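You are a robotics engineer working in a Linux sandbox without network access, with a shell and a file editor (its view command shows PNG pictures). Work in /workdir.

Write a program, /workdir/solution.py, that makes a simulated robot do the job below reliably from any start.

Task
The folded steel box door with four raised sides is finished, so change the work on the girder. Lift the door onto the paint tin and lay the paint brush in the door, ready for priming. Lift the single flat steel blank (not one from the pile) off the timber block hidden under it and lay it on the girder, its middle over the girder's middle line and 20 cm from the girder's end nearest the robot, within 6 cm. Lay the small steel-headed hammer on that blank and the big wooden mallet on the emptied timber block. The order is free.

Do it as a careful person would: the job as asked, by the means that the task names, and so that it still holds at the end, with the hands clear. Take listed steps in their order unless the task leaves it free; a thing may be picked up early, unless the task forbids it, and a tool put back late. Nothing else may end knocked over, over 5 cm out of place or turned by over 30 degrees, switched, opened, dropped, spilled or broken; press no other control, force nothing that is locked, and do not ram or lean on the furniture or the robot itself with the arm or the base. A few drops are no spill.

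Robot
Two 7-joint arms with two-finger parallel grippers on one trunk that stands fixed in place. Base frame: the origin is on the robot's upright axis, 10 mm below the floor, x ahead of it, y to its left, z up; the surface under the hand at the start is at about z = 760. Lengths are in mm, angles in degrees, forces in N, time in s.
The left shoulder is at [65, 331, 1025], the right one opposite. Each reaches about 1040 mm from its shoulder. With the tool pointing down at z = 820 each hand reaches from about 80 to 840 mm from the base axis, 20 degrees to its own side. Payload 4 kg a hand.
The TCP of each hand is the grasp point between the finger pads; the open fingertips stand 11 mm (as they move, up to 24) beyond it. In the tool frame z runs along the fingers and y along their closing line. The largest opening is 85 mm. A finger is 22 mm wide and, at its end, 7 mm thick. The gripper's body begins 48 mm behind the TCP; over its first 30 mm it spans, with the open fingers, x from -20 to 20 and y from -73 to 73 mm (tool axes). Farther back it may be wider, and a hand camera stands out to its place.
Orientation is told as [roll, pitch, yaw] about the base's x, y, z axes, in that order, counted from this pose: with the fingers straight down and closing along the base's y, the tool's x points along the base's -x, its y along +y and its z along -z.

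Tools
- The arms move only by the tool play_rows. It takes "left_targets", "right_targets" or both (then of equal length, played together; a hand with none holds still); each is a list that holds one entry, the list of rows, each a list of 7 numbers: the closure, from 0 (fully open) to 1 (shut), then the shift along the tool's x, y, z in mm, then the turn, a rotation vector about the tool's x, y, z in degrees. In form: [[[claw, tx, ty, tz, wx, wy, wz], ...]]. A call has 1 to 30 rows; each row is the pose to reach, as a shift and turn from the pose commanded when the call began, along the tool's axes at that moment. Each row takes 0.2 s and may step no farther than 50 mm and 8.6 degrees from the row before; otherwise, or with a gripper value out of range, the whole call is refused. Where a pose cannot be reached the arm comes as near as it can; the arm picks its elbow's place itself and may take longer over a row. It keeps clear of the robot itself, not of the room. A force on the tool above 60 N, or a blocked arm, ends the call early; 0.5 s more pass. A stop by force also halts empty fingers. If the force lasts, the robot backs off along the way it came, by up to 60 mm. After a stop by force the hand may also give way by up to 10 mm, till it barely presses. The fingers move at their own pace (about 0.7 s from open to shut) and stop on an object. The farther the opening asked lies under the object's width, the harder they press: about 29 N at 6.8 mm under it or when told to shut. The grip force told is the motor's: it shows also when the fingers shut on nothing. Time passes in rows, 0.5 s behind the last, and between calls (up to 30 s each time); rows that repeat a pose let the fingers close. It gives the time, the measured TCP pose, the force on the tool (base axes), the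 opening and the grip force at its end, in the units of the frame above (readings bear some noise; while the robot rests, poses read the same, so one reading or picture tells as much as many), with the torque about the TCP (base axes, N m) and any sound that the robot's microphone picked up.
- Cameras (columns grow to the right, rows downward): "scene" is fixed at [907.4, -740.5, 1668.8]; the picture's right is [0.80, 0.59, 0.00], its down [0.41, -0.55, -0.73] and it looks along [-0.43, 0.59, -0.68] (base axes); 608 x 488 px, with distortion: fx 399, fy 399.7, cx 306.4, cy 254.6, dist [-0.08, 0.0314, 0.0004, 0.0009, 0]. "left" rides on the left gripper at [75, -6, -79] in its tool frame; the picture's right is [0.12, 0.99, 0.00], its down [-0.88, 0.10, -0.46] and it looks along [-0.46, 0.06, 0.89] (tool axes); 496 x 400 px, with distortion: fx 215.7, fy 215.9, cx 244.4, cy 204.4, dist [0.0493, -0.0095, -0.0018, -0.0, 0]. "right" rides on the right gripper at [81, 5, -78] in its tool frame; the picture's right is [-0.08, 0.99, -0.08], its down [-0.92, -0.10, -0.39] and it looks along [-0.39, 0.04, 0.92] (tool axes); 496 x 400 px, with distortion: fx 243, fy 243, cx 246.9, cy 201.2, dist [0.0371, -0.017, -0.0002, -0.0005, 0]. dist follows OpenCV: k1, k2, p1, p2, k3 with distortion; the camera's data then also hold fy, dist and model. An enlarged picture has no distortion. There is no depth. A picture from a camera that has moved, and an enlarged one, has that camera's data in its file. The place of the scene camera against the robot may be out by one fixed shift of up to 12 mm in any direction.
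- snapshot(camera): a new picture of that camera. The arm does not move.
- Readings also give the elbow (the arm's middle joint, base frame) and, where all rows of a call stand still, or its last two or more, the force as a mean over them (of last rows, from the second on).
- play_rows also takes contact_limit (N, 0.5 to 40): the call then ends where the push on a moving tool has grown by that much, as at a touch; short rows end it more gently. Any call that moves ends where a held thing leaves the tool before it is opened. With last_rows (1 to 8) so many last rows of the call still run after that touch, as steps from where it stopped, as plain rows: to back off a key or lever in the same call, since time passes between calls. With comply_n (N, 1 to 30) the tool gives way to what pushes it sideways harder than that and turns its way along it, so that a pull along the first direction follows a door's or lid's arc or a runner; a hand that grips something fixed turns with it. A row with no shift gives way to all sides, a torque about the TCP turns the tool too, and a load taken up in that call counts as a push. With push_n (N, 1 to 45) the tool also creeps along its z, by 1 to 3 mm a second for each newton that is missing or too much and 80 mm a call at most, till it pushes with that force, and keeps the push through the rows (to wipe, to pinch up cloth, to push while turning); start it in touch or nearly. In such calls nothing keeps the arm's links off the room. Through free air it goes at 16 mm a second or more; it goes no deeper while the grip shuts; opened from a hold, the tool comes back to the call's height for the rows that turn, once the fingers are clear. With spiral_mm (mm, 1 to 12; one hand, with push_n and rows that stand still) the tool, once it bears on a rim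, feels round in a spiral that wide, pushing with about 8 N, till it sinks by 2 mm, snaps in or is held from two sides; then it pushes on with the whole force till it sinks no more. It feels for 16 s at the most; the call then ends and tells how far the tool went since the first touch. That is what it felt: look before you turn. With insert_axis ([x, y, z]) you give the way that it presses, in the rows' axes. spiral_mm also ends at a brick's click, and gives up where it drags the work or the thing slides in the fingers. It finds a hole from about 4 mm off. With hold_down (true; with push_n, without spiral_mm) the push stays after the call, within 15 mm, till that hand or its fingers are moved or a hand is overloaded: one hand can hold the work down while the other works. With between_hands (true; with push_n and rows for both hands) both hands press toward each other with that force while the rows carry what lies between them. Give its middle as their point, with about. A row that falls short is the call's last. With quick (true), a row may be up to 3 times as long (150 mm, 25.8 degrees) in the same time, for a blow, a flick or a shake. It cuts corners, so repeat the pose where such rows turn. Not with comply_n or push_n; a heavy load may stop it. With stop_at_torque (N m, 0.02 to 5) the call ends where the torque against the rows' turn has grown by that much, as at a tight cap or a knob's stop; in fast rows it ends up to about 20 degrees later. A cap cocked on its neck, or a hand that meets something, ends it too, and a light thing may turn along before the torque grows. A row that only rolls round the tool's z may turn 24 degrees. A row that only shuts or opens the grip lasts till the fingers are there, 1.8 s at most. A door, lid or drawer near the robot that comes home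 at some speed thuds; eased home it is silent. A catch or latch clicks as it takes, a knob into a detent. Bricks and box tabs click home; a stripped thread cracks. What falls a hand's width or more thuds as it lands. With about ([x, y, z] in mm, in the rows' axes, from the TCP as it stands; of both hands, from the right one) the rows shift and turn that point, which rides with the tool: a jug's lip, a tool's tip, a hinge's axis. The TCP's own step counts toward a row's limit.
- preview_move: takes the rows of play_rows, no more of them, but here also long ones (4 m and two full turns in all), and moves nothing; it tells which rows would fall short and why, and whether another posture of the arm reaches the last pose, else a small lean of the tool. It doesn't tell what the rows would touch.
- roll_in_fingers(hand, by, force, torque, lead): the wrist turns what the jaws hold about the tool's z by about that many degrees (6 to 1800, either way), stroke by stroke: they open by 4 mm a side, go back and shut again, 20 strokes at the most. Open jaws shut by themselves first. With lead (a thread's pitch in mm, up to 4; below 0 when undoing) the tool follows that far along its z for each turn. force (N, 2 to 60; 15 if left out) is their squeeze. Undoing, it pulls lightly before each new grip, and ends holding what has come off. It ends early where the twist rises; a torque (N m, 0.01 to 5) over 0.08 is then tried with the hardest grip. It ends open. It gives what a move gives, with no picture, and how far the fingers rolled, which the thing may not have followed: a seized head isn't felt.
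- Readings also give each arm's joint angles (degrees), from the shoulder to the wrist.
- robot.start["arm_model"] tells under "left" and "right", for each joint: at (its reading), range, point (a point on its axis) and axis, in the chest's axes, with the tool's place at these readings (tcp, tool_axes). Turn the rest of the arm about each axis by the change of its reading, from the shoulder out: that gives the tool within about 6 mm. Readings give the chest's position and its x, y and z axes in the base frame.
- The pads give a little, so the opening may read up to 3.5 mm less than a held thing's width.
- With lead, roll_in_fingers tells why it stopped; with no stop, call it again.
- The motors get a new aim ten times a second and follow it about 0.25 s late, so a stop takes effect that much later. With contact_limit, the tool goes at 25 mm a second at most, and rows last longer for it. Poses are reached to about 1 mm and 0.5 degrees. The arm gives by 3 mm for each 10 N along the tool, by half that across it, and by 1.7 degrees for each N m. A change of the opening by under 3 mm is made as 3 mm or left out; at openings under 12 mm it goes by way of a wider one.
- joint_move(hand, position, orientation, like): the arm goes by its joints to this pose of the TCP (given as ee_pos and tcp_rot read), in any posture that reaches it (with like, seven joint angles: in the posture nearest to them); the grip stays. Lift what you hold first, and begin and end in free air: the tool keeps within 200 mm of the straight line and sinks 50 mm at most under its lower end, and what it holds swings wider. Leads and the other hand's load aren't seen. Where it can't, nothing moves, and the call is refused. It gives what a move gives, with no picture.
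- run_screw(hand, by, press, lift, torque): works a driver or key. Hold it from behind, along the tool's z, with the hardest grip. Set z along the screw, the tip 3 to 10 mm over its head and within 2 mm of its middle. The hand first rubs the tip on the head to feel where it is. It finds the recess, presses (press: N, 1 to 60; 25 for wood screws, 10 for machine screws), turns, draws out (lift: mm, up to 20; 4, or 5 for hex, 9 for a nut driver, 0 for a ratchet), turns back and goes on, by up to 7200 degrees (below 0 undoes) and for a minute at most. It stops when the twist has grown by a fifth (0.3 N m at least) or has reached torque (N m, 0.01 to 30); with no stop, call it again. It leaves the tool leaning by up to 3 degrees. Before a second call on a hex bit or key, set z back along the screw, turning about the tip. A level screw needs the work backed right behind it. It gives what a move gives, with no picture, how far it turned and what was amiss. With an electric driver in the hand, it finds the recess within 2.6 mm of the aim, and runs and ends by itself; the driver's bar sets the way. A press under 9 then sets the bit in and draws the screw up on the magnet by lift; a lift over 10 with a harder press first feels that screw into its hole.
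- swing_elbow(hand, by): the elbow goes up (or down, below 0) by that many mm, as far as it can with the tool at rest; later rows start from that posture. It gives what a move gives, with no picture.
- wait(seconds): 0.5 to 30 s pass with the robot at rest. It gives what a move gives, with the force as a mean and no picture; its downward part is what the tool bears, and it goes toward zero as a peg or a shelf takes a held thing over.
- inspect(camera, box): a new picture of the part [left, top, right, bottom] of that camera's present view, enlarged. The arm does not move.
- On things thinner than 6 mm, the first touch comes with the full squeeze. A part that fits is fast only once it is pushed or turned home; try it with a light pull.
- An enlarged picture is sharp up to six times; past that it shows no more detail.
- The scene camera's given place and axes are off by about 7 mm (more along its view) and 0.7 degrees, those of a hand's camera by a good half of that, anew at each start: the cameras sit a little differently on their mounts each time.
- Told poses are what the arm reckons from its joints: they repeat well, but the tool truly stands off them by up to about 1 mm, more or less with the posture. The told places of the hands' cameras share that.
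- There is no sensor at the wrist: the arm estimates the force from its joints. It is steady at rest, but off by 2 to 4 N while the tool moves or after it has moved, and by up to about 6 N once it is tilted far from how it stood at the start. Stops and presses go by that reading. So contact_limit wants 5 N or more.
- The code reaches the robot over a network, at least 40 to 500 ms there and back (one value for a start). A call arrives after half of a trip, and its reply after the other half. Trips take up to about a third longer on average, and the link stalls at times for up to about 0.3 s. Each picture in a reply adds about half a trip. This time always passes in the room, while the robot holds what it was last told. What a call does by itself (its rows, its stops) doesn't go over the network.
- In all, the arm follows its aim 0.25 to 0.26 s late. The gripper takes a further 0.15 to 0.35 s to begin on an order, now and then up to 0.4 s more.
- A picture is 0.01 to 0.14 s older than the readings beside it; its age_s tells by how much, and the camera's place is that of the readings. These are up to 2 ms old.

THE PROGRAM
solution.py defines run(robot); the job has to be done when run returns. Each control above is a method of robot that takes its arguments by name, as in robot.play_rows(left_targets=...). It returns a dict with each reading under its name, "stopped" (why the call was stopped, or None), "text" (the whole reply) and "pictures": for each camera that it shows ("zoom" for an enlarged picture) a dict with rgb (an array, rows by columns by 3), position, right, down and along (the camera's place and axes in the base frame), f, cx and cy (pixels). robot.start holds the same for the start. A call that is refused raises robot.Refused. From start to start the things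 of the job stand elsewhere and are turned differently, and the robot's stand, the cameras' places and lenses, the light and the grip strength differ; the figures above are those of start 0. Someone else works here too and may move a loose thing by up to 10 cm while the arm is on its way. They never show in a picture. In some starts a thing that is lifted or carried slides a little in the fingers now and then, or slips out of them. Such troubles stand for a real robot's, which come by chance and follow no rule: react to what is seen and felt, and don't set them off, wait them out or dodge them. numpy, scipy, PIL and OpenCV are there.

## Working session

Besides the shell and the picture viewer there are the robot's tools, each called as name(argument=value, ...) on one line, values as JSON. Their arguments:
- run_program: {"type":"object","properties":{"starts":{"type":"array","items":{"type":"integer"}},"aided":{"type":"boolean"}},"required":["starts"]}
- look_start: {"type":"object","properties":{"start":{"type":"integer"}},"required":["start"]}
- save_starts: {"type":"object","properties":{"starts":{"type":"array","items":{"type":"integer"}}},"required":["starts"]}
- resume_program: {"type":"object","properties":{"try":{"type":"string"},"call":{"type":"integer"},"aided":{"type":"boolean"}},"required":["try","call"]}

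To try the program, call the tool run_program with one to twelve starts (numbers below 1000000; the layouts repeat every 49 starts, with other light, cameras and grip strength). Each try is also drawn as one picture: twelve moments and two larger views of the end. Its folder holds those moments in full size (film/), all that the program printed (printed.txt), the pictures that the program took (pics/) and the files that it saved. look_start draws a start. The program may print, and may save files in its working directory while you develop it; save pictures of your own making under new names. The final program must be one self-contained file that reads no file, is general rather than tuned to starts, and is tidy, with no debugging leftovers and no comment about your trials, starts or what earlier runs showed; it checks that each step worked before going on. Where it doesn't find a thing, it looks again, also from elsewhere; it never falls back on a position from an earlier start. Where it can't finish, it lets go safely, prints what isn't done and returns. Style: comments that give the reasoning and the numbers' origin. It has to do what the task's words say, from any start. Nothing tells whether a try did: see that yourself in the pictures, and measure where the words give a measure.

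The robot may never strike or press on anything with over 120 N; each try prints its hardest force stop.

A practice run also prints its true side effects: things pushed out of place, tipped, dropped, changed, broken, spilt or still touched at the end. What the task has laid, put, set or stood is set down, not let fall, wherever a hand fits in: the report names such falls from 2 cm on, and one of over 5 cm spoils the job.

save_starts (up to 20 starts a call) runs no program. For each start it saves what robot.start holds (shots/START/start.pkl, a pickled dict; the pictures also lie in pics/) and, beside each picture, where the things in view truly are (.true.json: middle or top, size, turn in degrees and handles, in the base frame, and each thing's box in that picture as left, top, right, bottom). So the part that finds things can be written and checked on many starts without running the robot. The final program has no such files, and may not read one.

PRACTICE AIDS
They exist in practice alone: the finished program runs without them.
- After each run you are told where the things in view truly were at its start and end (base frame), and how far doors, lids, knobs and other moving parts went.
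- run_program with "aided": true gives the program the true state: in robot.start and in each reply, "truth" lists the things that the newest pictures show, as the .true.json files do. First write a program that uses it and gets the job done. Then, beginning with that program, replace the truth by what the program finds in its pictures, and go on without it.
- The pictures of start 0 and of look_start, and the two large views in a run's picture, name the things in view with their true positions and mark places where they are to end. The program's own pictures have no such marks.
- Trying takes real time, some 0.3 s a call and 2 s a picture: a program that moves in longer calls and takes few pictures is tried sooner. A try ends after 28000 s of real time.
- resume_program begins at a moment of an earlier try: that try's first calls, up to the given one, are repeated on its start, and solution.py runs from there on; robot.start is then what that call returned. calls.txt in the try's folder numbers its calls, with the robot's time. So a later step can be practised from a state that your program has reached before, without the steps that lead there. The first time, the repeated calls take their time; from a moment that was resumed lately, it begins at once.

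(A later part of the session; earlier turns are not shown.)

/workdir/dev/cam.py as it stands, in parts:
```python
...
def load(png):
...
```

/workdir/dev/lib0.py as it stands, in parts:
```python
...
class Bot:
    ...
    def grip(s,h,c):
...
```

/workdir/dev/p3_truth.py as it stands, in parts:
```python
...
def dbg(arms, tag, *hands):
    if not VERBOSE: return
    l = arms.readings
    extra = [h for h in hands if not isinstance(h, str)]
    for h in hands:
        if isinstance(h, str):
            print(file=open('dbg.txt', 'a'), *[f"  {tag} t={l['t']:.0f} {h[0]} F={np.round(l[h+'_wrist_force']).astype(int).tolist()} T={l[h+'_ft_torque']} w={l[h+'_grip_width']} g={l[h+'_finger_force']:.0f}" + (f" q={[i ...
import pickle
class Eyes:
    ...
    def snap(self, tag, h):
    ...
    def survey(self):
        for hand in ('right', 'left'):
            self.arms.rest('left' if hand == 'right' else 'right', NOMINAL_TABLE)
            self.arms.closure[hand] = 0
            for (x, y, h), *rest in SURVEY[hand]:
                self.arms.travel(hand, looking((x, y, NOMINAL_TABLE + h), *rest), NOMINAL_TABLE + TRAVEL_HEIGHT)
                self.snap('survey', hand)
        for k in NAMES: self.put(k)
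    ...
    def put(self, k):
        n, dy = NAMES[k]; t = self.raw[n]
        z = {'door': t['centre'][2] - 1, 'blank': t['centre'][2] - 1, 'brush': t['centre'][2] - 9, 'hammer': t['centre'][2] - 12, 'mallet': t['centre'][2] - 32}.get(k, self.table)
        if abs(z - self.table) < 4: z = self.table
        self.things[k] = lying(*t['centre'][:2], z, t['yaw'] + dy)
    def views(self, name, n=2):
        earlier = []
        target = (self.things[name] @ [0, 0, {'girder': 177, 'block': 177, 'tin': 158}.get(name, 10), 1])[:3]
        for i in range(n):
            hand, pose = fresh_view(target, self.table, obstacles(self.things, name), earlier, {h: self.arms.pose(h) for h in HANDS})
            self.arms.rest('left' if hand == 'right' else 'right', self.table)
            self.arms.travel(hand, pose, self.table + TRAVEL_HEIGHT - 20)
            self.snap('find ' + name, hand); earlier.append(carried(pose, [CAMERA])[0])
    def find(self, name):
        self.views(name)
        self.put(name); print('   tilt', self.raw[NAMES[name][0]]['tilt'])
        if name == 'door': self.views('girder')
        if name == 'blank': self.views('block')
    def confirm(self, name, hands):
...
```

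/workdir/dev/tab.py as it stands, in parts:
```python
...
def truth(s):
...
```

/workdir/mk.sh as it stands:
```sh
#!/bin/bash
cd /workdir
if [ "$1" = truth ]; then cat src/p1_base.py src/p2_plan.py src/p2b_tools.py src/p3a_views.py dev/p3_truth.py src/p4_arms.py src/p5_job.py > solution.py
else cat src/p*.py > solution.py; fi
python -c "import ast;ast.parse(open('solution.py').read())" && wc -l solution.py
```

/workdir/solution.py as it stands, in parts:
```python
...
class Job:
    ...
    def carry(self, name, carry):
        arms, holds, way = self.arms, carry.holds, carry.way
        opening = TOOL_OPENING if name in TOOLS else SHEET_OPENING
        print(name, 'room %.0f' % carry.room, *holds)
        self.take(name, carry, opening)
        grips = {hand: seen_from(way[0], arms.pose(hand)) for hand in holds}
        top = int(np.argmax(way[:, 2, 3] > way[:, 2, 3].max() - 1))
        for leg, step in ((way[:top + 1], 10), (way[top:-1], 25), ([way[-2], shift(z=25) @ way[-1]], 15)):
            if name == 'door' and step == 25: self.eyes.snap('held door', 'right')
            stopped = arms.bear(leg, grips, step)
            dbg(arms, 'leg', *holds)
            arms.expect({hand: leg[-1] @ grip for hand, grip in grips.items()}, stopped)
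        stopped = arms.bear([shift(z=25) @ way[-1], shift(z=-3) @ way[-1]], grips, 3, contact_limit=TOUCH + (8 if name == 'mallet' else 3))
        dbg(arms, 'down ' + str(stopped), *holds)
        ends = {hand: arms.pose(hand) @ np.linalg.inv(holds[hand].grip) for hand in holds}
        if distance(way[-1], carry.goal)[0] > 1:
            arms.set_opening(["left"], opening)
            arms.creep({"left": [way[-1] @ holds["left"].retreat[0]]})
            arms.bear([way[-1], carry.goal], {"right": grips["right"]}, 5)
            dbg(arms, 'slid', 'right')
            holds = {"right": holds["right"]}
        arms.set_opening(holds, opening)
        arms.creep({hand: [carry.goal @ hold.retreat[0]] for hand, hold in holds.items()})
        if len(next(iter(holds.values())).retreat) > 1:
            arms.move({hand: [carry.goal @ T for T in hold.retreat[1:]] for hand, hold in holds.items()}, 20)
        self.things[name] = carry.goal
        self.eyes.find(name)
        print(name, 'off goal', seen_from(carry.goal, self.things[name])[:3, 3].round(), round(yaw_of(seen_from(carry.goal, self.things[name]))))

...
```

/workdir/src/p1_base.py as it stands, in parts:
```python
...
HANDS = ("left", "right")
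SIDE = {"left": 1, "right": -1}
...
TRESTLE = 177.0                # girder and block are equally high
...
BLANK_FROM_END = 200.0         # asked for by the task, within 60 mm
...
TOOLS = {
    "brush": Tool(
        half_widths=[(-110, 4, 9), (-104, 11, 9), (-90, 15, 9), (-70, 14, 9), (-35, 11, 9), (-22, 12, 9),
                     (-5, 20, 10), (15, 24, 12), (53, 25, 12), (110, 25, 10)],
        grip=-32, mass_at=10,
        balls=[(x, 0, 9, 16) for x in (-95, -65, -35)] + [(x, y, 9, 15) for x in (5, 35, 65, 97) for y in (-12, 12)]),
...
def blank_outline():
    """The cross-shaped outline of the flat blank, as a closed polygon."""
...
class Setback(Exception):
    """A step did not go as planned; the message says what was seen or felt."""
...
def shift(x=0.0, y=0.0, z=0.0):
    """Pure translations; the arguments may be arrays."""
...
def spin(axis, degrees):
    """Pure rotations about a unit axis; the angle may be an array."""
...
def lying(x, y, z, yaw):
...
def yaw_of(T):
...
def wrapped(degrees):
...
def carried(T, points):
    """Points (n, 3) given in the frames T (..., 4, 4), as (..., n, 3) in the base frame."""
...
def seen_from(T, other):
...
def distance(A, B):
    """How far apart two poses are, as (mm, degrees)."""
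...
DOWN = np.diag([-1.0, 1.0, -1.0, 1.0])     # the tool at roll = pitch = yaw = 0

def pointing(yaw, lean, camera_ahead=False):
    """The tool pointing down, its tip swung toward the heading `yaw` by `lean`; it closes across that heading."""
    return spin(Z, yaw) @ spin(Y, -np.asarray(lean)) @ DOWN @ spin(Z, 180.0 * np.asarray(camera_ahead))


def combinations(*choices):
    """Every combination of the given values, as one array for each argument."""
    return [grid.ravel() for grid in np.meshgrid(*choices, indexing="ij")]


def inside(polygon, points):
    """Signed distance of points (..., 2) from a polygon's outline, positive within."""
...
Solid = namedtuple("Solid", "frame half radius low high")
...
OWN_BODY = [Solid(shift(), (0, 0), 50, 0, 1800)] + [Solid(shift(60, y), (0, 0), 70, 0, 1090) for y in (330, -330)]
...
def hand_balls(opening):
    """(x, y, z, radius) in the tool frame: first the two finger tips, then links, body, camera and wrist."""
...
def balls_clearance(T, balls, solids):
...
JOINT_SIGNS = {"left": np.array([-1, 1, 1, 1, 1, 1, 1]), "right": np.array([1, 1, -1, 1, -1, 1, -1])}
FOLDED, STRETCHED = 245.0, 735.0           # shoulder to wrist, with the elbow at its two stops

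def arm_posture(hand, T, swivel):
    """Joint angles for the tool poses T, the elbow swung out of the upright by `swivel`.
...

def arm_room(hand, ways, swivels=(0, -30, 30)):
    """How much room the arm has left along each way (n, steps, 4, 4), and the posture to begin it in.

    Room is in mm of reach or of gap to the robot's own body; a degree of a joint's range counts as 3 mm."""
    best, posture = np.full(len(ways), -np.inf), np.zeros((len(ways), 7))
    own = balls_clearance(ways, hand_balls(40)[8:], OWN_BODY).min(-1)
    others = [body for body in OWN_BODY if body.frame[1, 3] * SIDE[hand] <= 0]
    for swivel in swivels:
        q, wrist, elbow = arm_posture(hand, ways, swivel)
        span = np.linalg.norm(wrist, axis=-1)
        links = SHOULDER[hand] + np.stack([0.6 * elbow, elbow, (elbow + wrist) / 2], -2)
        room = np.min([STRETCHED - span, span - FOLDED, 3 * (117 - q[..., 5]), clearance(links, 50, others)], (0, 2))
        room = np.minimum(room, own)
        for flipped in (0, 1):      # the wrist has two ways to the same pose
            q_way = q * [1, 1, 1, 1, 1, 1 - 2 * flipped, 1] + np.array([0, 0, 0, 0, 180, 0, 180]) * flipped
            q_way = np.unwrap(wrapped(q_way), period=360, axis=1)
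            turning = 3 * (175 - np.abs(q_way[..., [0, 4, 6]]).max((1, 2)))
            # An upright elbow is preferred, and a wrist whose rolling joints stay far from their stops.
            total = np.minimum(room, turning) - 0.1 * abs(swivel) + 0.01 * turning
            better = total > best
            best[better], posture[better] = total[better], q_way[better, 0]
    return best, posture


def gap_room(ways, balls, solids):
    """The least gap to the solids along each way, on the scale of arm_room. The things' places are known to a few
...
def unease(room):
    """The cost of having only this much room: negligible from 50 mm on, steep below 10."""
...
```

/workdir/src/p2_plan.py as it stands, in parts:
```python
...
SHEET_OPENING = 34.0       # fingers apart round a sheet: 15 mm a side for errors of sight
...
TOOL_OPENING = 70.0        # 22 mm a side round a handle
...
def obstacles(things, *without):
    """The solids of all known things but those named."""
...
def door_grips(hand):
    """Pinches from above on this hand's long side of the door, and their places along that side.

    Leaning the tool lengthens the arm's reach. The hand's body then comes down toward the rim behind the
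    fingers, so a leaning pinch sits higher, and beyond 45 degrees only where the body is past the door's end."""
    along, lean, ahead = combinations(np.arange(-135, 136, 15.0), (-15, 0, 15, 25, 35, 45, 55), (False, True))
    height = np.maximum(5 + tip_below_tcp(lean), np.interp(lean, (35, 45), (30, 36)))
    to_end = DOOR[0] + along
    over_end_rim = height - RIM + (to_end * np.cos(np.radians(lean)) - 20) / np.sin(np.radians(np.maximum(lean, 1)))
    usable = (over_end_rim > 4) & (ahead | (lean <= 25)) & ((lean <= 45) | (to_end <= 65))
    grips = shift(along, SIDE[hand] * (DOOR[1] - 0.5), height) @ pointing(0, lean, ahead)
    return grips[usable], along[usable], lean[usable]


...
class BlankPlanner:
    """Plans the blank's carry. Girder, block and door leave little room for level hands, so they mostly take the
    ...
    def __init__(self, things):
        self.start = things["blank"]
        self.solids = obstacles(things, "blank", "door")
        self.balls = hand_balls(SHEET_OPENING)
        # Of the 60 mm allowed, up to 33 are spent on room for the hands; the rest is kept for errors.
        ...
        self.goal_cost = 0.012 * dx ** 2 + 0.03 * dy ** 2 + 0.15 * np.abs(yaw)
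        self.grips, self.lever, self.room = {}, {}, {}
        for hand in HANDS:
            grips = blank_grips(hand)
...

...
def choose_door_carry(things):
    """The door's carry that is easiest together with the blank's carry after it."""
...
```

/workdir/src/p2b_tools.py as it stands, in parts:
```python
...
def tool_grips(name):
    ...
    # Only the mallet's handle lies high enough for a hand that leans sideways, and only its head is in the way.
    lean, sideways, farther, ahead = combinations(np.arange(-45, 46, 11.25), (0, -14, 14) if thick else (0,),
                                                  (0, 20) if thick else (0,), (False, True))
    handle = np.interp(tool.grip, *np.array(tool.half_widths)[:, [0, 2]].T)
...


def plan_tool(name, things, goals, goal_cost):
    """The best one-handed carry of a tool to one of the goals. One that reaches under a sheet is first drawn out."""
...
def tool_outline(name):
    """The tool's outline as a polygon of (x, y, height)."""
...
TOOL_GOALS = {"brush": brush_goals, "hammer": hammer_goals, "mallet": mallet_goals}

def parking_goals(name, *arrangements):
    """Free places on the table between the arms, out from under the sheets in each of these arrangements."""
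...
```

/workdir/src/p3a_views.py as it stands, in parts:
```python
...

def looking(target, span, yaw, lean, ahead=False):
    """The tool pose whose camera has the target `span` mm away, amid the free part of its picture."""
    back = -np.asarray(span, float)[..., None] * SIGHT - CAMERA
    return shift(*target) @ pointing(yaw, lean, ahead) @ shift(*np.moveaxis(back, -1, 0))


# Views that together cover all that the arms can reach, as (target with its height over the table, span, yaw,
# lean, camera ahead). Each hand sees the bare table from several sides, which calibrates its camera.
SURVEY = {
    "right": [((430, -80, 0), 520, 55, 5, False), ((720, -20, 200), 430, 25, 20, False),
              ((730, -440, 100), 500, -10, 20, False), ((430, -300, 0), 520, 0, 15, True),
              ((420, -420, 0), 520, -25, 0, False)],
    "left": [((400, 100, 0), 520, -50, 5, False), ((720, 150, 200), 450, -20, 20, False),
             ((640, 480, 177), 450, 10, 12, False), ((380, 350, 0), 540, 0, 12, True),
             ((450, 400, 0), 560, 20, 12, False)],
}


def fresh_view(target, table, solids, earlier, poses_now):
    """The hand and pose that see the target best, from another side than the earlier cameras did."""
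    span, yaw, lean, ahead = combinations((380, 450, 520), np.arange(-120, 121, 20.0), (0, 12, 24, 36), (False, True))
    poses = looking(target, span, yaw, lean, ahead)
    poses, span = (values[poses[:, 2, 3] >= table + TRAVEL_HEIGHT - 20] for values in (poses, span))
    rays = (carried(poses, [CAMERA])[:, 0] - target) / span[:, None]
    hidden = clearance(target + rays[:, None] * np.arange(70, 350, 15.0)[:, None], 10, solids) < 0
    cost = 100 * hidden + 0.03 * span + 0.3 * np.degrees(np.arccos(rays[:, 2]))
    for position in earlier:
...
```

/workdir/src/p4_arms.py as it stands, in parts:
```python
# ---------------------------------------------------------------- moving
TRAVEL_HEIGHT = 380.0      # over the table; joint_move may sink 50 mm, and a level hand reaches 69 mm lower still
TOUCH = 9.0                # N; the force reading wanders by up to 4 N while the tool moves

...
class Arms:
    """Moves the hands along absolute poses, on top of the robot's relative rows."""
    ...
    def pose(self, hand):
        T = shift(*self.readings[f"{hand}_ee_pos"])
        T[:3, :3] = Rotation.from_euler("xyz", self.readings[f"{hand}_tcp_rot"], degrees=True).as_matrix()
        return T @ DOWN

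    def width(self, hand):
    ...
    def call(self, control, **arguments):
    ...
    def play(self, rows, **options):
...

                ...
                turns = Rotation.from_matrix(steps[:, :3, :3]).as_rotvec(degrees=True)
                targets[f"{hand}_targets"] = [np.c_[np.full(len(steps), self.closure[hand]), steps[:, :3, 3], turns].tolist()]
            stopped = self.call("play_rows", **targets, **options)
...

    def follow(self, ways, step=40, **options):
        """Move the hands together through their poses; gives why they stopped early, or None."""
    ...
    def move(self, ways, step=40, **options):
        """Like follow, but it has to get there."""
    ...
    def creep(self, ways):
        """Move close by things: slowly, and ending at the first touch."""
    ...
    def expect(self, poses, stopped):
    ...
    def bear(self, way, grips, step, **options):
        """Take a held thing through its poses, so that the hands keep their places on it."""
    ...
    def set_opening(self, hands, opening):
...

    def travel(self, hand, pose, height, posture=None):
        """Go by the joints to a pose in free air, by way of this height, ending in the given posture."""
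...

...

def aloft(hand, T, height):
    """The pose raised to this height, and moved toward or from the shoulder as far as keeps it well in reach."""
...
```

View /workdir/v/edge.png

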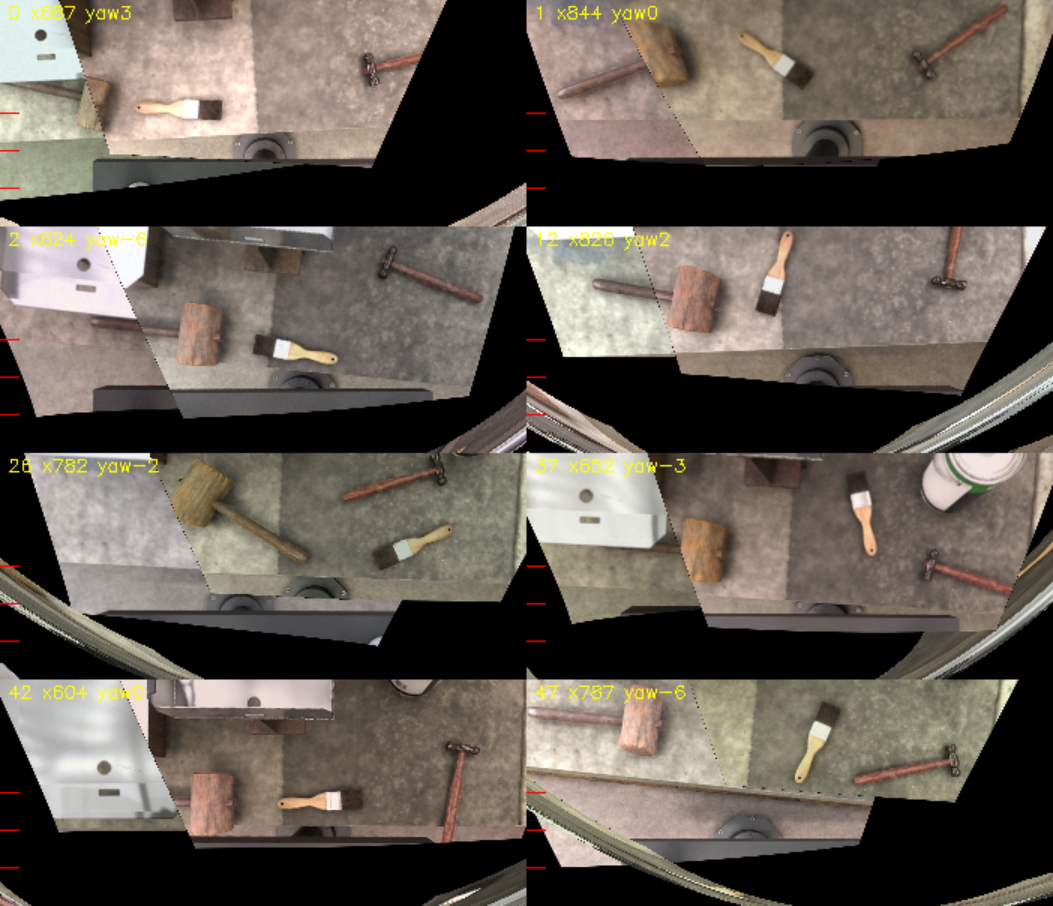

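```bash
cd /workdir; python - <<'EOF'
import re
def sub(p,*pairs):
    s=open(p).read()
    for a,b in pairs:
        assert a in s,(p,a)
        s=s.replace(a,b)
    open(p,'w').write(s)
open('dev/ed.py','w').write('''def sub(p,*pairs):
    s=open(p).read()
    for a,b in pairs:
        assert a in s,(p,a)
        s=s.replace(a,b)
    open(p,'w').write(s)
def cut(p,a,b,new):
    s=open(p).read(); i=s.index(a); j=s.index(b,i) if b else len(s)
    open(p,'w').write(s[:i]+new+s[j:])
''')
import sys; sys.path.insert(0,'dev')
from ed import *
cut('src/p1_base.py','def pointing(','def combinations','''def pointing(yaw, lean, roll=0):
    """The tool pointing down, its tip swung toward the heading `yaw` by `lean`.

    Without roll it closes across that heading, with its camera ahead: the middle of the last joint's range."""
    return spin(Z, yaw) @ spin(Y, -np.asarray(lean)) @ DOWN @ spin(Z, 180.0 + np.asarray(roll))


''')
sub('src/p2_plan.py',("along, lean, ahead = combinations(np.arange(-135, 136, 15.0), (-15, 0, 15, 25, 35, 45, 55), (False, True))","along, lean, roll = combinations(np.arange(-135, 136, 15.0), (-15, 0, 15, 25, 35, 45, 55), (0, 180))"),
 ("(ahead | (lean <= 25))","((roll == 0) | (lean <= 25))"),("pointing(0, lean, ahead)","pointing(0, lean, roll)"))
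sub('src/p2b_tools.py',("lean, sideways, farther, ahead = combinations(np.arange(-45, 46, 11.25), (0, -14, 14) if thick else (0,),\n                                                  (0, 20) if thick else (0,), (False, True))",
 "lean, sideways, farther, roll = combinations(np.arange(-45, 46, 11.25), (0, -14, 14) if thick else (0,),\n                                                 (0, 20) if thick else (0,), (0, 180))"),("pointing(0, lean, ahead)","pointing(0, lean, roll)"))
cut('src/p2b_tools.py','def parking_goals',None,'''def parking_goals(name, edge, *arrangements):
    """Free places on the table between the arms, out from under the sheets in each of these arrangements.

    `edge` tells how near to the robot the table is known to reach, along the girder from its end."""
    girder, tool = arrangements[0]["girder"], TOOLS[name]
    x, y, yaw = combinations(edge + np.arange(0, 241, 30.0), np.arange(-450, 451, 30.0), np.arange(0, 360, 30.0))
    poses = lying(x, y, 0, yaw) @ shift(-tool.grip)
    goals = girder @ poses[carried(poses, tool_outline(name) * [1, 0, 1])[..., 0].min(-1) > edge - 1]
    shadows = [solid._replace(low=-300) for things in arrangements for solid in obstacles(things, name)]
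    room = np.minimum(gap_room(goals[:, None], tool.balls, shadows), balls_clearance(goals, [(tool.grip, 0, 30, 60)], shadows))
    # Best midway between the arms; the mallet goes on to the left, so it may stay on that side.
    aside = (goals @ shift(tool.grip))[:, 1, 3] - (200 if name == "mallet" else 0)
    cost = 2 * unease(room - 10) + 0.0002 * aside ** 2
    best = np.argsort(cost)[:60]
    return goals[best], cost[best]
''')
sub('src/p3a_views.py',("lean, ahead=False):","lean, roll):"),("pointing(yaw, lean, ahead)","pointing(yaw, lean, roll)"),("lean, camera ahead)","lean, roll)"),
 ("span, yaw, lean, ahead = combinations((380, 450, 520), np.arange(-120, 121, 20.0), (0, 12, 24, 36), (False, True))","span, yaw, lean = combinations((380, 450, 520), np.arange(-120, 121, 20.0), (-10, 0, 12, 24, 36, 48))"),
 ("looking(target, span, yaw, lean, ahead)","looking(target, span, yaw, lean, 0)"),("np.arccos(rays[:, 2])","np.arccos(np.minimum(rays[:, 2], 1))"))
cut('src/p3a_views.py','SURVEY = {','def fresh_view','''SURVEY = {
    "right": [((420, -60, 0), 520, 40, 20, -90), ((720, 0, 200), 440, 28, 38, 0), ((720, -430, 100), 500, -10, 35, 0),
              ((560, -300, 0), 540, 0, 25, 90), ((420, -400, 0), 520, -10, 12, 0)],
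    "left": [((420, 100, 0), 520, -35, 20, -90), ((720, 130, 200), 450, -18, 38, 0), ((620, 470, 177), 470, 12, 35, 0),
             ((480, 380, 0), 580, 0, 28, 90), ((400, 380, 0), 540, 10, 12, 0)],
}


''')
cut('src/p4_arms.py','    def travel(self','def aloft','''    def chain(self, hand, joints):
        """The tool's poses, and the elbow's places, for rows of joint angles."""
        model = self.robot.start["arm_model"][hand]
        T = shift(*self.robot.start["chest position"])
        for i, (at, point, axis) in enumerate(zip(model["at"], np.array(model["point"]), np.array(model["axis"]))):
            T = T @ shift(*point) @ spin(axis / np.linalg.norm(axis), joints[:, i] - at) @ shift(*-point)
            if i == 3:
                elbow = carried(T, [point])[:, 0]
        tool = shift(*model["tcp"])
        tool[:3, :3] = Rotation.from_matrix(np.transpose(model["tool_axes"])).as_matrix()
        return T @ tool, elbow

    def joint_way(self, hand, goal, floor):
        """Closely spaced joint angles up to the goal, such that hand and elbow stay over the floor and off the mast.

        Where the straight way would dip, the arm first rears up: upper arm upright, forearm rising."""
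        now, best = np.array(self.readings[f"{hand}_joint angles"]), None
        for rearing in (0, 0.35, 0.7, 1):
            stations = np.array([now, now + (goal - now) * 0.1, goal - (goal - now) * 0.1, goal])
            stations[1:3, [1, 3]] += rearing * (np.array([10, 65]) - stations[1:3, [1, 3]])
            way = np.concatenate([np.linspace(a, b, int(np.abs(b - a).max() / 3) + 2) for a, b in zip(stations, stations[1:])])
            poses, elbow = self.chain(hand, way)
            below = [Solid(shift(), (2000, 2000), 0, 0, floor)]
            gap = min(balls_clearance(poses, hand_balls(85), below + OWN_BODY[:1]).min(), elbow[:, 2].min() - 70 - floor)
            if best is None or gap > best[0] + 1:
                best = gap, way, poses
            if gap >= 0:
                break
        return best[1:]

    def travel(self, hand, pose, table, posture=None):
        """Go over all things to a pose in free air, ending with the wrist turned as in the given posture.

        A long joint_move may take any way round, with the elbow low. So it is given short hops along a checked way."""
        start, end = (aloft(hand, T, table + TRAVEL_HEIGHT) for T in (self.pose(hand), pose))
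        if distance(start, self.pose(hand))[0] > 25:
            self.move({hand: [start]})
        if posture is None:
            posture = arm_posture(hand, end, 0)[0]
        postures = np.concatenate([both_wrists(arm_posture(hand, end, swivel)[0]) for swivel in (0, -30, 30)])
        goal = postures[np.abs(postures - posture).sum(-1).argmin()]
        way, poses = self.joint_way(hand, np.clip(goal, -JOINT_RANGES + 3, JOINT_RANGES - 3), table + ABOVE_ALL)
        poses[-1], at = end, 0
        while at < len(way) - 1:
            # Hops do not end with the wrist straight, where a pose says nothing about its joints.
            ends = [i for i in range(at + 1, len(way)) if abs(way[i, 5]) > 15 or i == len(way) - 1]
            at = max(itertools.takewhile(lambda i: nearly_straight(poses[at:i + 1]), ends), default=at + 1)
            orientation = Rotation.from_matrix((poses[at] @ DOWN)[:3, :3]).as_euler("xyz", degrees=True)
            stopped = self.call("joint_move", hand=hand, position=poses[at, :3, 3].tolist(),
                                orientation=orientation.tolist(), like=way[at].tolist())
            dbg(self, 'hop', hand, way[at])
            self.expect({hand: poses[at]}, stopped)
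        if distance(end, pose)[0] > 1:
            self.move({hand: [pose]})

    def rest(self, hand, table):
        """Out of the other arm's way, high on its own side."""
        pose = shift(330, 520 * SIDE[hand], table + 400) @ pointing(0, 0)
        if distance(self.pose(hand), pose)[0] > 20:
            self.travel(hand, pose, table)


def nearly_straight(poses):
    """Whether joint_move can take this way as it is: it allows 200 mm off the straight line and 50 mm of sinking."""
    places = poses[:, :3, 3]
    off = np.linalg.norm(places - np.linspace(places[0], places[-1], len(places)), axis=-1)
    return off.max() < 110 and places[:, 2].min() > min(places[0, 2], places[-1, 2]) - 20


''')
sub('src/p4_arms.py',("TRAVEL_HEIGHT = 380.0      # over the table; joint_move may sink 50 mm, and a level hand reaches 69 mm lower still\n",
"ABOVE_ALL = 295.0          # over the table; the highest thing is the mallet on the block, at 261\nTRAVEL_HEIGHT = 380.0      # of the TCP; a level hand reaches 73 mm lower\n"))
sub('src/p1_base.py',("FOLDED, STRETCHED =","JOINT_RANGES = np.array([175, 126, 175, 145, 175, 117, 175])\nFOLDED, STRETCHED ="),
("""        for flipped in (0, 1):      # the wrist has two ways to the same pose
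            q_way = q * [1, 1, 1, 1, 1, 1 - 2 * flipped, 1] + np.array([0, 0, 0, 0, 180, 0, 180]) * flipped
            q_way = np.unwrap(wrapped(q_way), period=360, axis=1)
""","""        for q_way in np.unwrap(both_wrists(q), period=360, axis=2):
"""),
("def arm_room(",'''def both_wrists(joints):
    """These joint angles, and those that give the same pose with the wrist bent the other way."""
    return np.array([joints, wrapped(joints * [1, 1, 1, 1, 1, -1, 1] + [0, 0, 0, 0, 180, 0, 180])])


def arm_room('''))
sub('dev/p3_truth.py',("NOMINAL_TABLE + TRAVEL_HEIGHT)","NOMINAL_TABLE)"),("self.table + TRAVEL_HEIGHT - 20)","self.table)"),("tag in('hover','end')","tag in('hover','end','hop')"),
("""        self.put(name)
        if distance(old[name], self.things[name])[0] > 5: raise Setback('moved %s' % (distance(old[name], self.things[name]),))""","""        self.put(name)
        return distance(old[name], self.things[name])[0] < 5"""))
sub('src/p3a_views.py',("table + TRAVEL_HEIGHT - 20]","table + TRAVEL_HEIGHT]"))
EOF
cat > src/p5_job.py <<'EOF'


# ---------------------------------------------------------------- the job
ORDER = ("door", "blank", "brush", "hammer", "mallet")
WORDS = {"door": "the door on the tin", "blank": "the blank on the girder", "brush": "the brush in the door",
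         "hammer": "the hammer on the blank", "mallet": "the mallet on the block"}
NEEDS = {"door": None, "blank": "door", "brush": "door", "hammer": "blank", "mallet": "blank"}
EASY = 18.0                # room that is worth no detour to improve on
# Openings that show a good grip. Empty fingers read 0; the pads give by up to 3.5 mm.
HELD = {"door": (0.5, 7), "blank": (0.5, 7), "brush": (15, 36), "hammer": (13, 30), "mallet": (17, 33)}
WEIGHT_ON_HAND = {"door": 5, "blank": 5, "brush": 1, "hammer": 3, "mallet": 8}     # N


class Job:
    def __init__(self, robot):
        self.arms = Arms(robot)
        self.eyes = Eyes(self.arms)
        self.things = self.eyes.things

    @property
    def table(self):
        return self.eyes.table

    def begin(self):
        self.eyes.survey()
        # The table's edge runs square to the girder, and each tool has its weight over the table.
        self.edge = min(seen_from(self.things["girder"], self.things[name] @ shift(tool.mass_at))[0, 3]
                        for name, tool in TOOLS.items())

    def holding(self, name, hand):
        return HELD[name][0] <= self.arms.width(hand) <= HELD[name][1]

    def take(self, name, holds, opening):
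        """Bring the hands into their grips and shut them. On any trouble they come out the way they went in."""
        arms = self.arms
        for hand in HANDS:
            if hand not in holds:
                arms.rest(hand, self.table)
        for hand, hold in holds.items():
            arms.travel(hand, hold.approach[0], self.table, hold.posture)
            dbg(arms, 'hover', hand, hold.posture)
        arms.set_opening(holds, opening)
        passed = 0
        try:
            for passed in (0, 1):
                if not (name == "blank" and passed) and not self.eyes.confirm(name, holds):
                    raise Setback(f"the {name} is no longer where it was seen")
                arms.creep({hand: [hold.approach[passed + 1]] for hand, hold in holds.items()})
            dbg(arms, 'in', *holds)
            arms.set_opening(holds, 0)
            dbg(arms, 'shut', *holds)
            if not all(self.holding(name, hand) for hand in holds):
                raise Setback(f"the fingers did not shut on the {name}")
        except Setback:
            arms.set_opening(holds, opening)
            arms.follow({hand: hold.approach[passed::-1] for hand, hold in holds.items()}, 10)
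            raise

    def carry(self, name, carry):
        arms, holds, way = self.arms, carry.holds, carry.way
        opening = TOOL_OPENING if name in TOOLS else SHEET_OPENING
        print(name, 'room %.0f' % carry.room, *holds)
        self.take(name, holds, opening)
        grips = {hand: seen_from(way[0], arms.pose(hand)) for hand in holds}
        top = int(np.argmax(way[:, 2, 3] > way[:, 2, 3].max() - 1))
        for leg, step in ((way[:top + 1], 10), (way[top:-1], 25), ([way[-2], shift(z=35) @ way[-1]], 15)):
            if name == 'door' and step == 25: self.eyes.snap('held door', 'right')
            if name != 'blank' and step == 15: self.eyes.snap('over ' + name, list(holds)[-1])
            stopped = arms.bear(leg, grips, step)
            dbg(arms, 'leg', *holds)
            arms.expect({hand: leg[-1] @ grip for hand, grip in grips.items()}, stopped)
        stopped = arms.bear([shift(z=35) @ way[-1], shift(z=-12) @ way[-1]], grips, 1.7, contact_limit=7 + WEIGHT_ON_HAND[name])
        dbg(arms, 'down %s %s' % (str(stopped)[:20], [round((arms.pose(h) - way[-1] @ grips[h])[2, 3], 1) for h in holds]), *holds)
        if distance(way[-1], carry.goal)[0] > 1:
            arms.set_opening(["left"], opening)
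            arms.creep({"left": [way[-1] @ holds["left"].retreat[0]]})
            arms.bear([way[-1], carry.goal], {"right": grips["right"]}, 5)
            dbg(arms, 'slid', 'right')
            holds = {"right": holds["right"]}
        arms.set_opening(holds, opening)
        arms.creep({hand: [carry.goal @ hold.retreat[0]] for hand, hold in holds.items()})
        if len(next(iter(holds.values())).retreat) > 1:
            arms.move({hand: [carry.goal @ T for T in hold.retreat[1:]] for hand, hold in holds.items()}, 20)
        self.things[name] = carry.goal
        self.eyes.find(name)
        print(name, 'off goal', seen_from(carry.goal, self.things[name])[:3, 3].round(), round(yaw_of(seen_from(carry.goal, self.things[name]))))

    def plan(self, name, things):
        if name == "door":
            return choose_door_carry(things)
        if name == "blank":
            return BlankPlanner(things).plan(things["door"])
        return plan_tool(name, things, *TOOL_GOALS[name](things))

    def park_in_time(self, name, after):
        """Move the tool to a free place now, if it would be hard to take once the things lie as in `after`."""
        later = self.plan(name, after)
        if later.room < EASY:
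            now = plan_tool(name, self.things, *parking_goals(name, self.edge, self.things, after))
            then = self.plan(name, dict(after, **{name: now.goal}))
            print('park?', name, '%.0f %.0f %.0f' % (later.room, now.room, then.room))
            if min(now.room, then.room) > later.room + 5:
                self.carry(name, now)
                return True
        return False

    def do(self, name):
        carry = self.plan(name, self.things)
        if name == "door":
            after = dict(self.things, door=carry.goal, blank=self.things["girder"] @ shift(BLANK_FROM_END, 0, TRESTLE))
            if min(self.plan(tool, after).room for tool in ("brush", "hammer")) < EASY:
                self.do("brush")
                after["brush"] = carry.goal @ seen_from(self.things["door"], self.things["brush"])
                self.park_in_time("hammer", after)
                self.early = True
            rider = seen_from(self.things["door"], self.things["brush"])
        if name == "blank" and self.park_in_time("mallet", dict(self.things, blank=carry.goal)):
            carry = self.plan(name, self.things)
        self.carry(name, carry)
        if name == "door" and self.early:
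            self.things["brush"] = self.things["door"] @ rider


def run(robot):
    job = Job(robot)
    job.early = False
    job.begin()
    for name in ORDER:
        if name == 'brush' and job.early: continue
        try:
            for attempt in range(2):
                try:
                    job.do(name); break
                except Setback as setback:
                    if not ('no longer' in str(setback) or 'did not shut' in str(setback)) or attempt: raise
                    print(name, setback); job.eyes.find(name)
        except Setback as setback:
            print(name, 'SETBACK', setback)
            dbg(job.arms, 'end', *HANDS)
            return
    for hand in HANDS:
        job.arms.rest(hand, job.table)
EOF
./mk.sh truth
cat > dev/dry.py <<'EOF'
"""dry run of planning + transits with a fake robot"""
import sys,pickle,os; sys.path.insert(0,'dev')
exec(open('solution.py').read())
from tab import truth
VERBOSE=False
class Fake:
    Refused=ZeroDivisionError
    def __init__(s,n):
        s.start=pickle.load(open(f'shots/{n}/start.pkl','rb')); s.start['truth']=list(truth(n).values()); s.r=dict(s.start,stopped=None); s.hops=0
    def setp(s,h,T,q=None):
        s.r=dict(s.r); s.r[h+'_ee_pos']=T[:3,3]; s.r[h+'_tcp_rot']=Rotation.from_matrix((T@DOWN)[:3,:3]).as_euler('xyz',degrees=True)
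        if q is None:
            c=np.concatenate([both_wrists(arm_posture(h,T,w)[0]) for w in (0,-30,30)]); q=c[np.abs(c-s.r[h+'_joint angles']).sum(-1).argmin()]
        s.r[h+'_joint angles']=q
    def joint_move(s,hand,position,orientation,like):
        T=shift(*position); T[:3,:3]=Rotation.from_euler('xyz',orientation,degrees=True).as_matrix(); s.setp(hand,T@DOWN,like); s.hops+=1; return s.r
    def play_rows(s,**k):
        for h in HANDS:
            if h+'_targets' in k:
                T0=s.arms.pose(h)
                for row in k[h+'_targets'][0][::-3][::-1]:
                    T=shift(*row[1:4]); T[:3,:3]=Rotation.from_rotvec(row[4:],degrees=True).as_matrix(); s.setp(h,T0@T)
        return s.r
Eyes.snap=lambda *a:None; Eyes.note=lambda *a:None; Eyes.confirm=lambda *a:True; Job.holding=lambda *a:True
def find(self,name):
    self.views(name)
    if name=='door': self.views('girder')
    if name=='blank': self.views('block')
Eyes.find=find
jw=Arms.joint_way; LOW=[]
def joint_way(self,hand,goal,floor):
    way,poses=jw(self,hand,goal,floor); LOW.append(balls_clearance(poses,hand_balls(85),[Solid(shift(),(2000,2000),0,0,floor)]+OWN_BODY[:1]).min()); return way,poses
Arms.joint_way=joint_way
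ini=Arms.__init__
def init(self,r): ini(self,r); r.arms=self
Arms.__init__=init
import io,contextlib
for n in [int(a) for a in sys.argv[1:]]:
    f=Fake(n); LOW.clear(); o=io.StringIO()
    with contextlib.redirect_stdout(o): run(f)
    print(n,'; '.join(l.replace('room ','').replace('left','L').replace('right','R') for l in o.getvalue().splitlines() if 'off goal' not in l),'| hops',f.hops,'of',len(LOW),'low %.0f'%min(LOW),flush=True)
EOF
export OMP_NUM_THREADS=1 OPENBLAS_NUM_THREADS=1; (python dev/dry.py 8 9 10 15 16 19 23 24 26 > v/a.txt 2>&1 &) ; python dev/dry.py 29 30 32 35 36 37 39 43 46 > v/b.txt 2>&1; sleep 10; cat v/a.txt v/b.txt
```

```text
1075 solution.py
8 brush 59 L; park? hammer 12 88 59; hammer 88 R; door 53 L R; blank 19 L R; hammer 59 L; mallet 69 L | hops 55 of 43 low 3
9 brush 61 L; park? hammer -11 102 59; hammer 102 R; door 35 L R; blank 38 L R; hammer 59 L; mallet 62 L | hops 52 of 41 low 0
10 brush 27 R; park? hammer 13 109 57; hammer 109 R; door 52 L R; blank 38 L R; hammer 57 L; mallet 69 L | hops 54 of 43 low 9
15 brush 52 L; park? hammer -1 60 42; hammer 60 R; door 52 L R; blank 29 L R; hammer 42 R; mallet 69 L | hops 54 of 43 low 9
16 door 46 L R; blank 11 L R; brush 25 R; hammer 18 L; mallet 50 L | hops 46 of 38 low 6
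19 brush 57 L; park? hammer 16 67 53; hammer 67 R; door 53 L R; blank 8 L R; hammer 53 L; mallet 51 L | hops 48 of 40 low 9
23 door 33 L R; blank 20 L R; brush 59 R; hammer 61 R; mallet 19 L | hops 55 of 39 low 1
24 door 42 L R; park? mallet -7 -18 69; blank 18 L R; brush 59 R; hammer 61 L; mallet -7 L | hops 50 of 39 low 6
29 brush 10 R; park? hammer -17 86 57; hammer 86 R; door 45 L R; blank 17 L R; hammer 57 L; mallet 41 L | hops 53 of 41 low 10
30 brush 57 L; park? hammer -19 110 57; hammer 110 R; door 53 L R; blank 17 L R; hammer 57 L; mallet 69 L | hops 50 of 41 low 14
32 brush 57 L; park? hammer 7 97 53; hammer 97 R; door 53 L R; blank 21 L R; hammer 53 L; mallet 62 L | hops 48 of 40 low 10
35 brush 59 L; park? hammer -11 79 53; hammer 79 R; door 51 L R; blank 12 L R; hammer 53 L; mallet 73 L | hops 49 of 41 low 9
36 brush 59 L; park? hammer -31 107 59; hammer 107 R; door 57 L R; blank 40 L R; hammer 59 L; mallet 69 L | hops 57 of 43 low 8
37 brush 57 R; park? hammer -16 60 57; hammer 60 L; door 56 L R; blank 9 L R; hammer 57 L; mallet 55 L | hops 52 of 41 low 5
39 brush 59 L; park? hammer -19 108 56; hammer 108 R; door 44 L R; blank 39 L R; hammer 56 L; mallet 69 L | hops 55 of 42 low 9
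43 brush 59 L; park? hammer -20 42 57; hammer 42 R; door 53 L R; blank 1 L R; hammer 57 L; mallet 69 L | hops 48 of 40 low 10
46 brush 57 L; park? hammer 13 83 53; hammer 83 R; door 52 L R; blank 19 L R; hammer 53 L; mallet 72 L | hops 50 of 41 low 4
```

```bash
cd /workdir; python - <<'EOF'
import sys; sys.path.insert(0,'dev')
from ed import *
sub('src/p2_plan.py',("""        self.grips, self.lever, self.room = {}, {}, {}
""","""        if "mallet" in things:      # a hand still has to come down past the blank onto its handle
            handle = seen_from(self.goals, things["mallet"] @ shift(TOOLS["mallet"].grip))[:, :2, 3]
            self.goal_cost += unease(-inside(blank_outline(), handle) - 45)
        self.grips, self.lever, self.room = {}, {}, {}
"""))
EOF
./mk.sh truth; export OMP_NUM_THREADS=1 OPENBLAS_NUM_THREADS=1; (python dev/dry.py 24 40 > v/a.txt 2>&1 &) ; python dev/dry.py 23 33 > v/b.txt 2>&1; sleep 10; cat v/a.txt v/b.txt
```

```text
1078 solution.py
24 door 42 L R; park? mallet -2 -18 69; blank 16 L R; brush 59 R; hammer 61 L; mallet 19 L | hops 53 of 39 low 13
40 door 40 L R; blank 36 L R; brush 55 R; hammer 19 R; mallet 51 L | hops 52 of 39 low 3
23 door 33 L R; blank 20 L R; brush 59 R; hammer 61 R; mallet 19 L | hops 55 of 39 low 1
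33 door 25 L R; blank 38 L R; brush 56 R; hammer 59 R; mallet 49 L | hops 56 of 41 low 10
```

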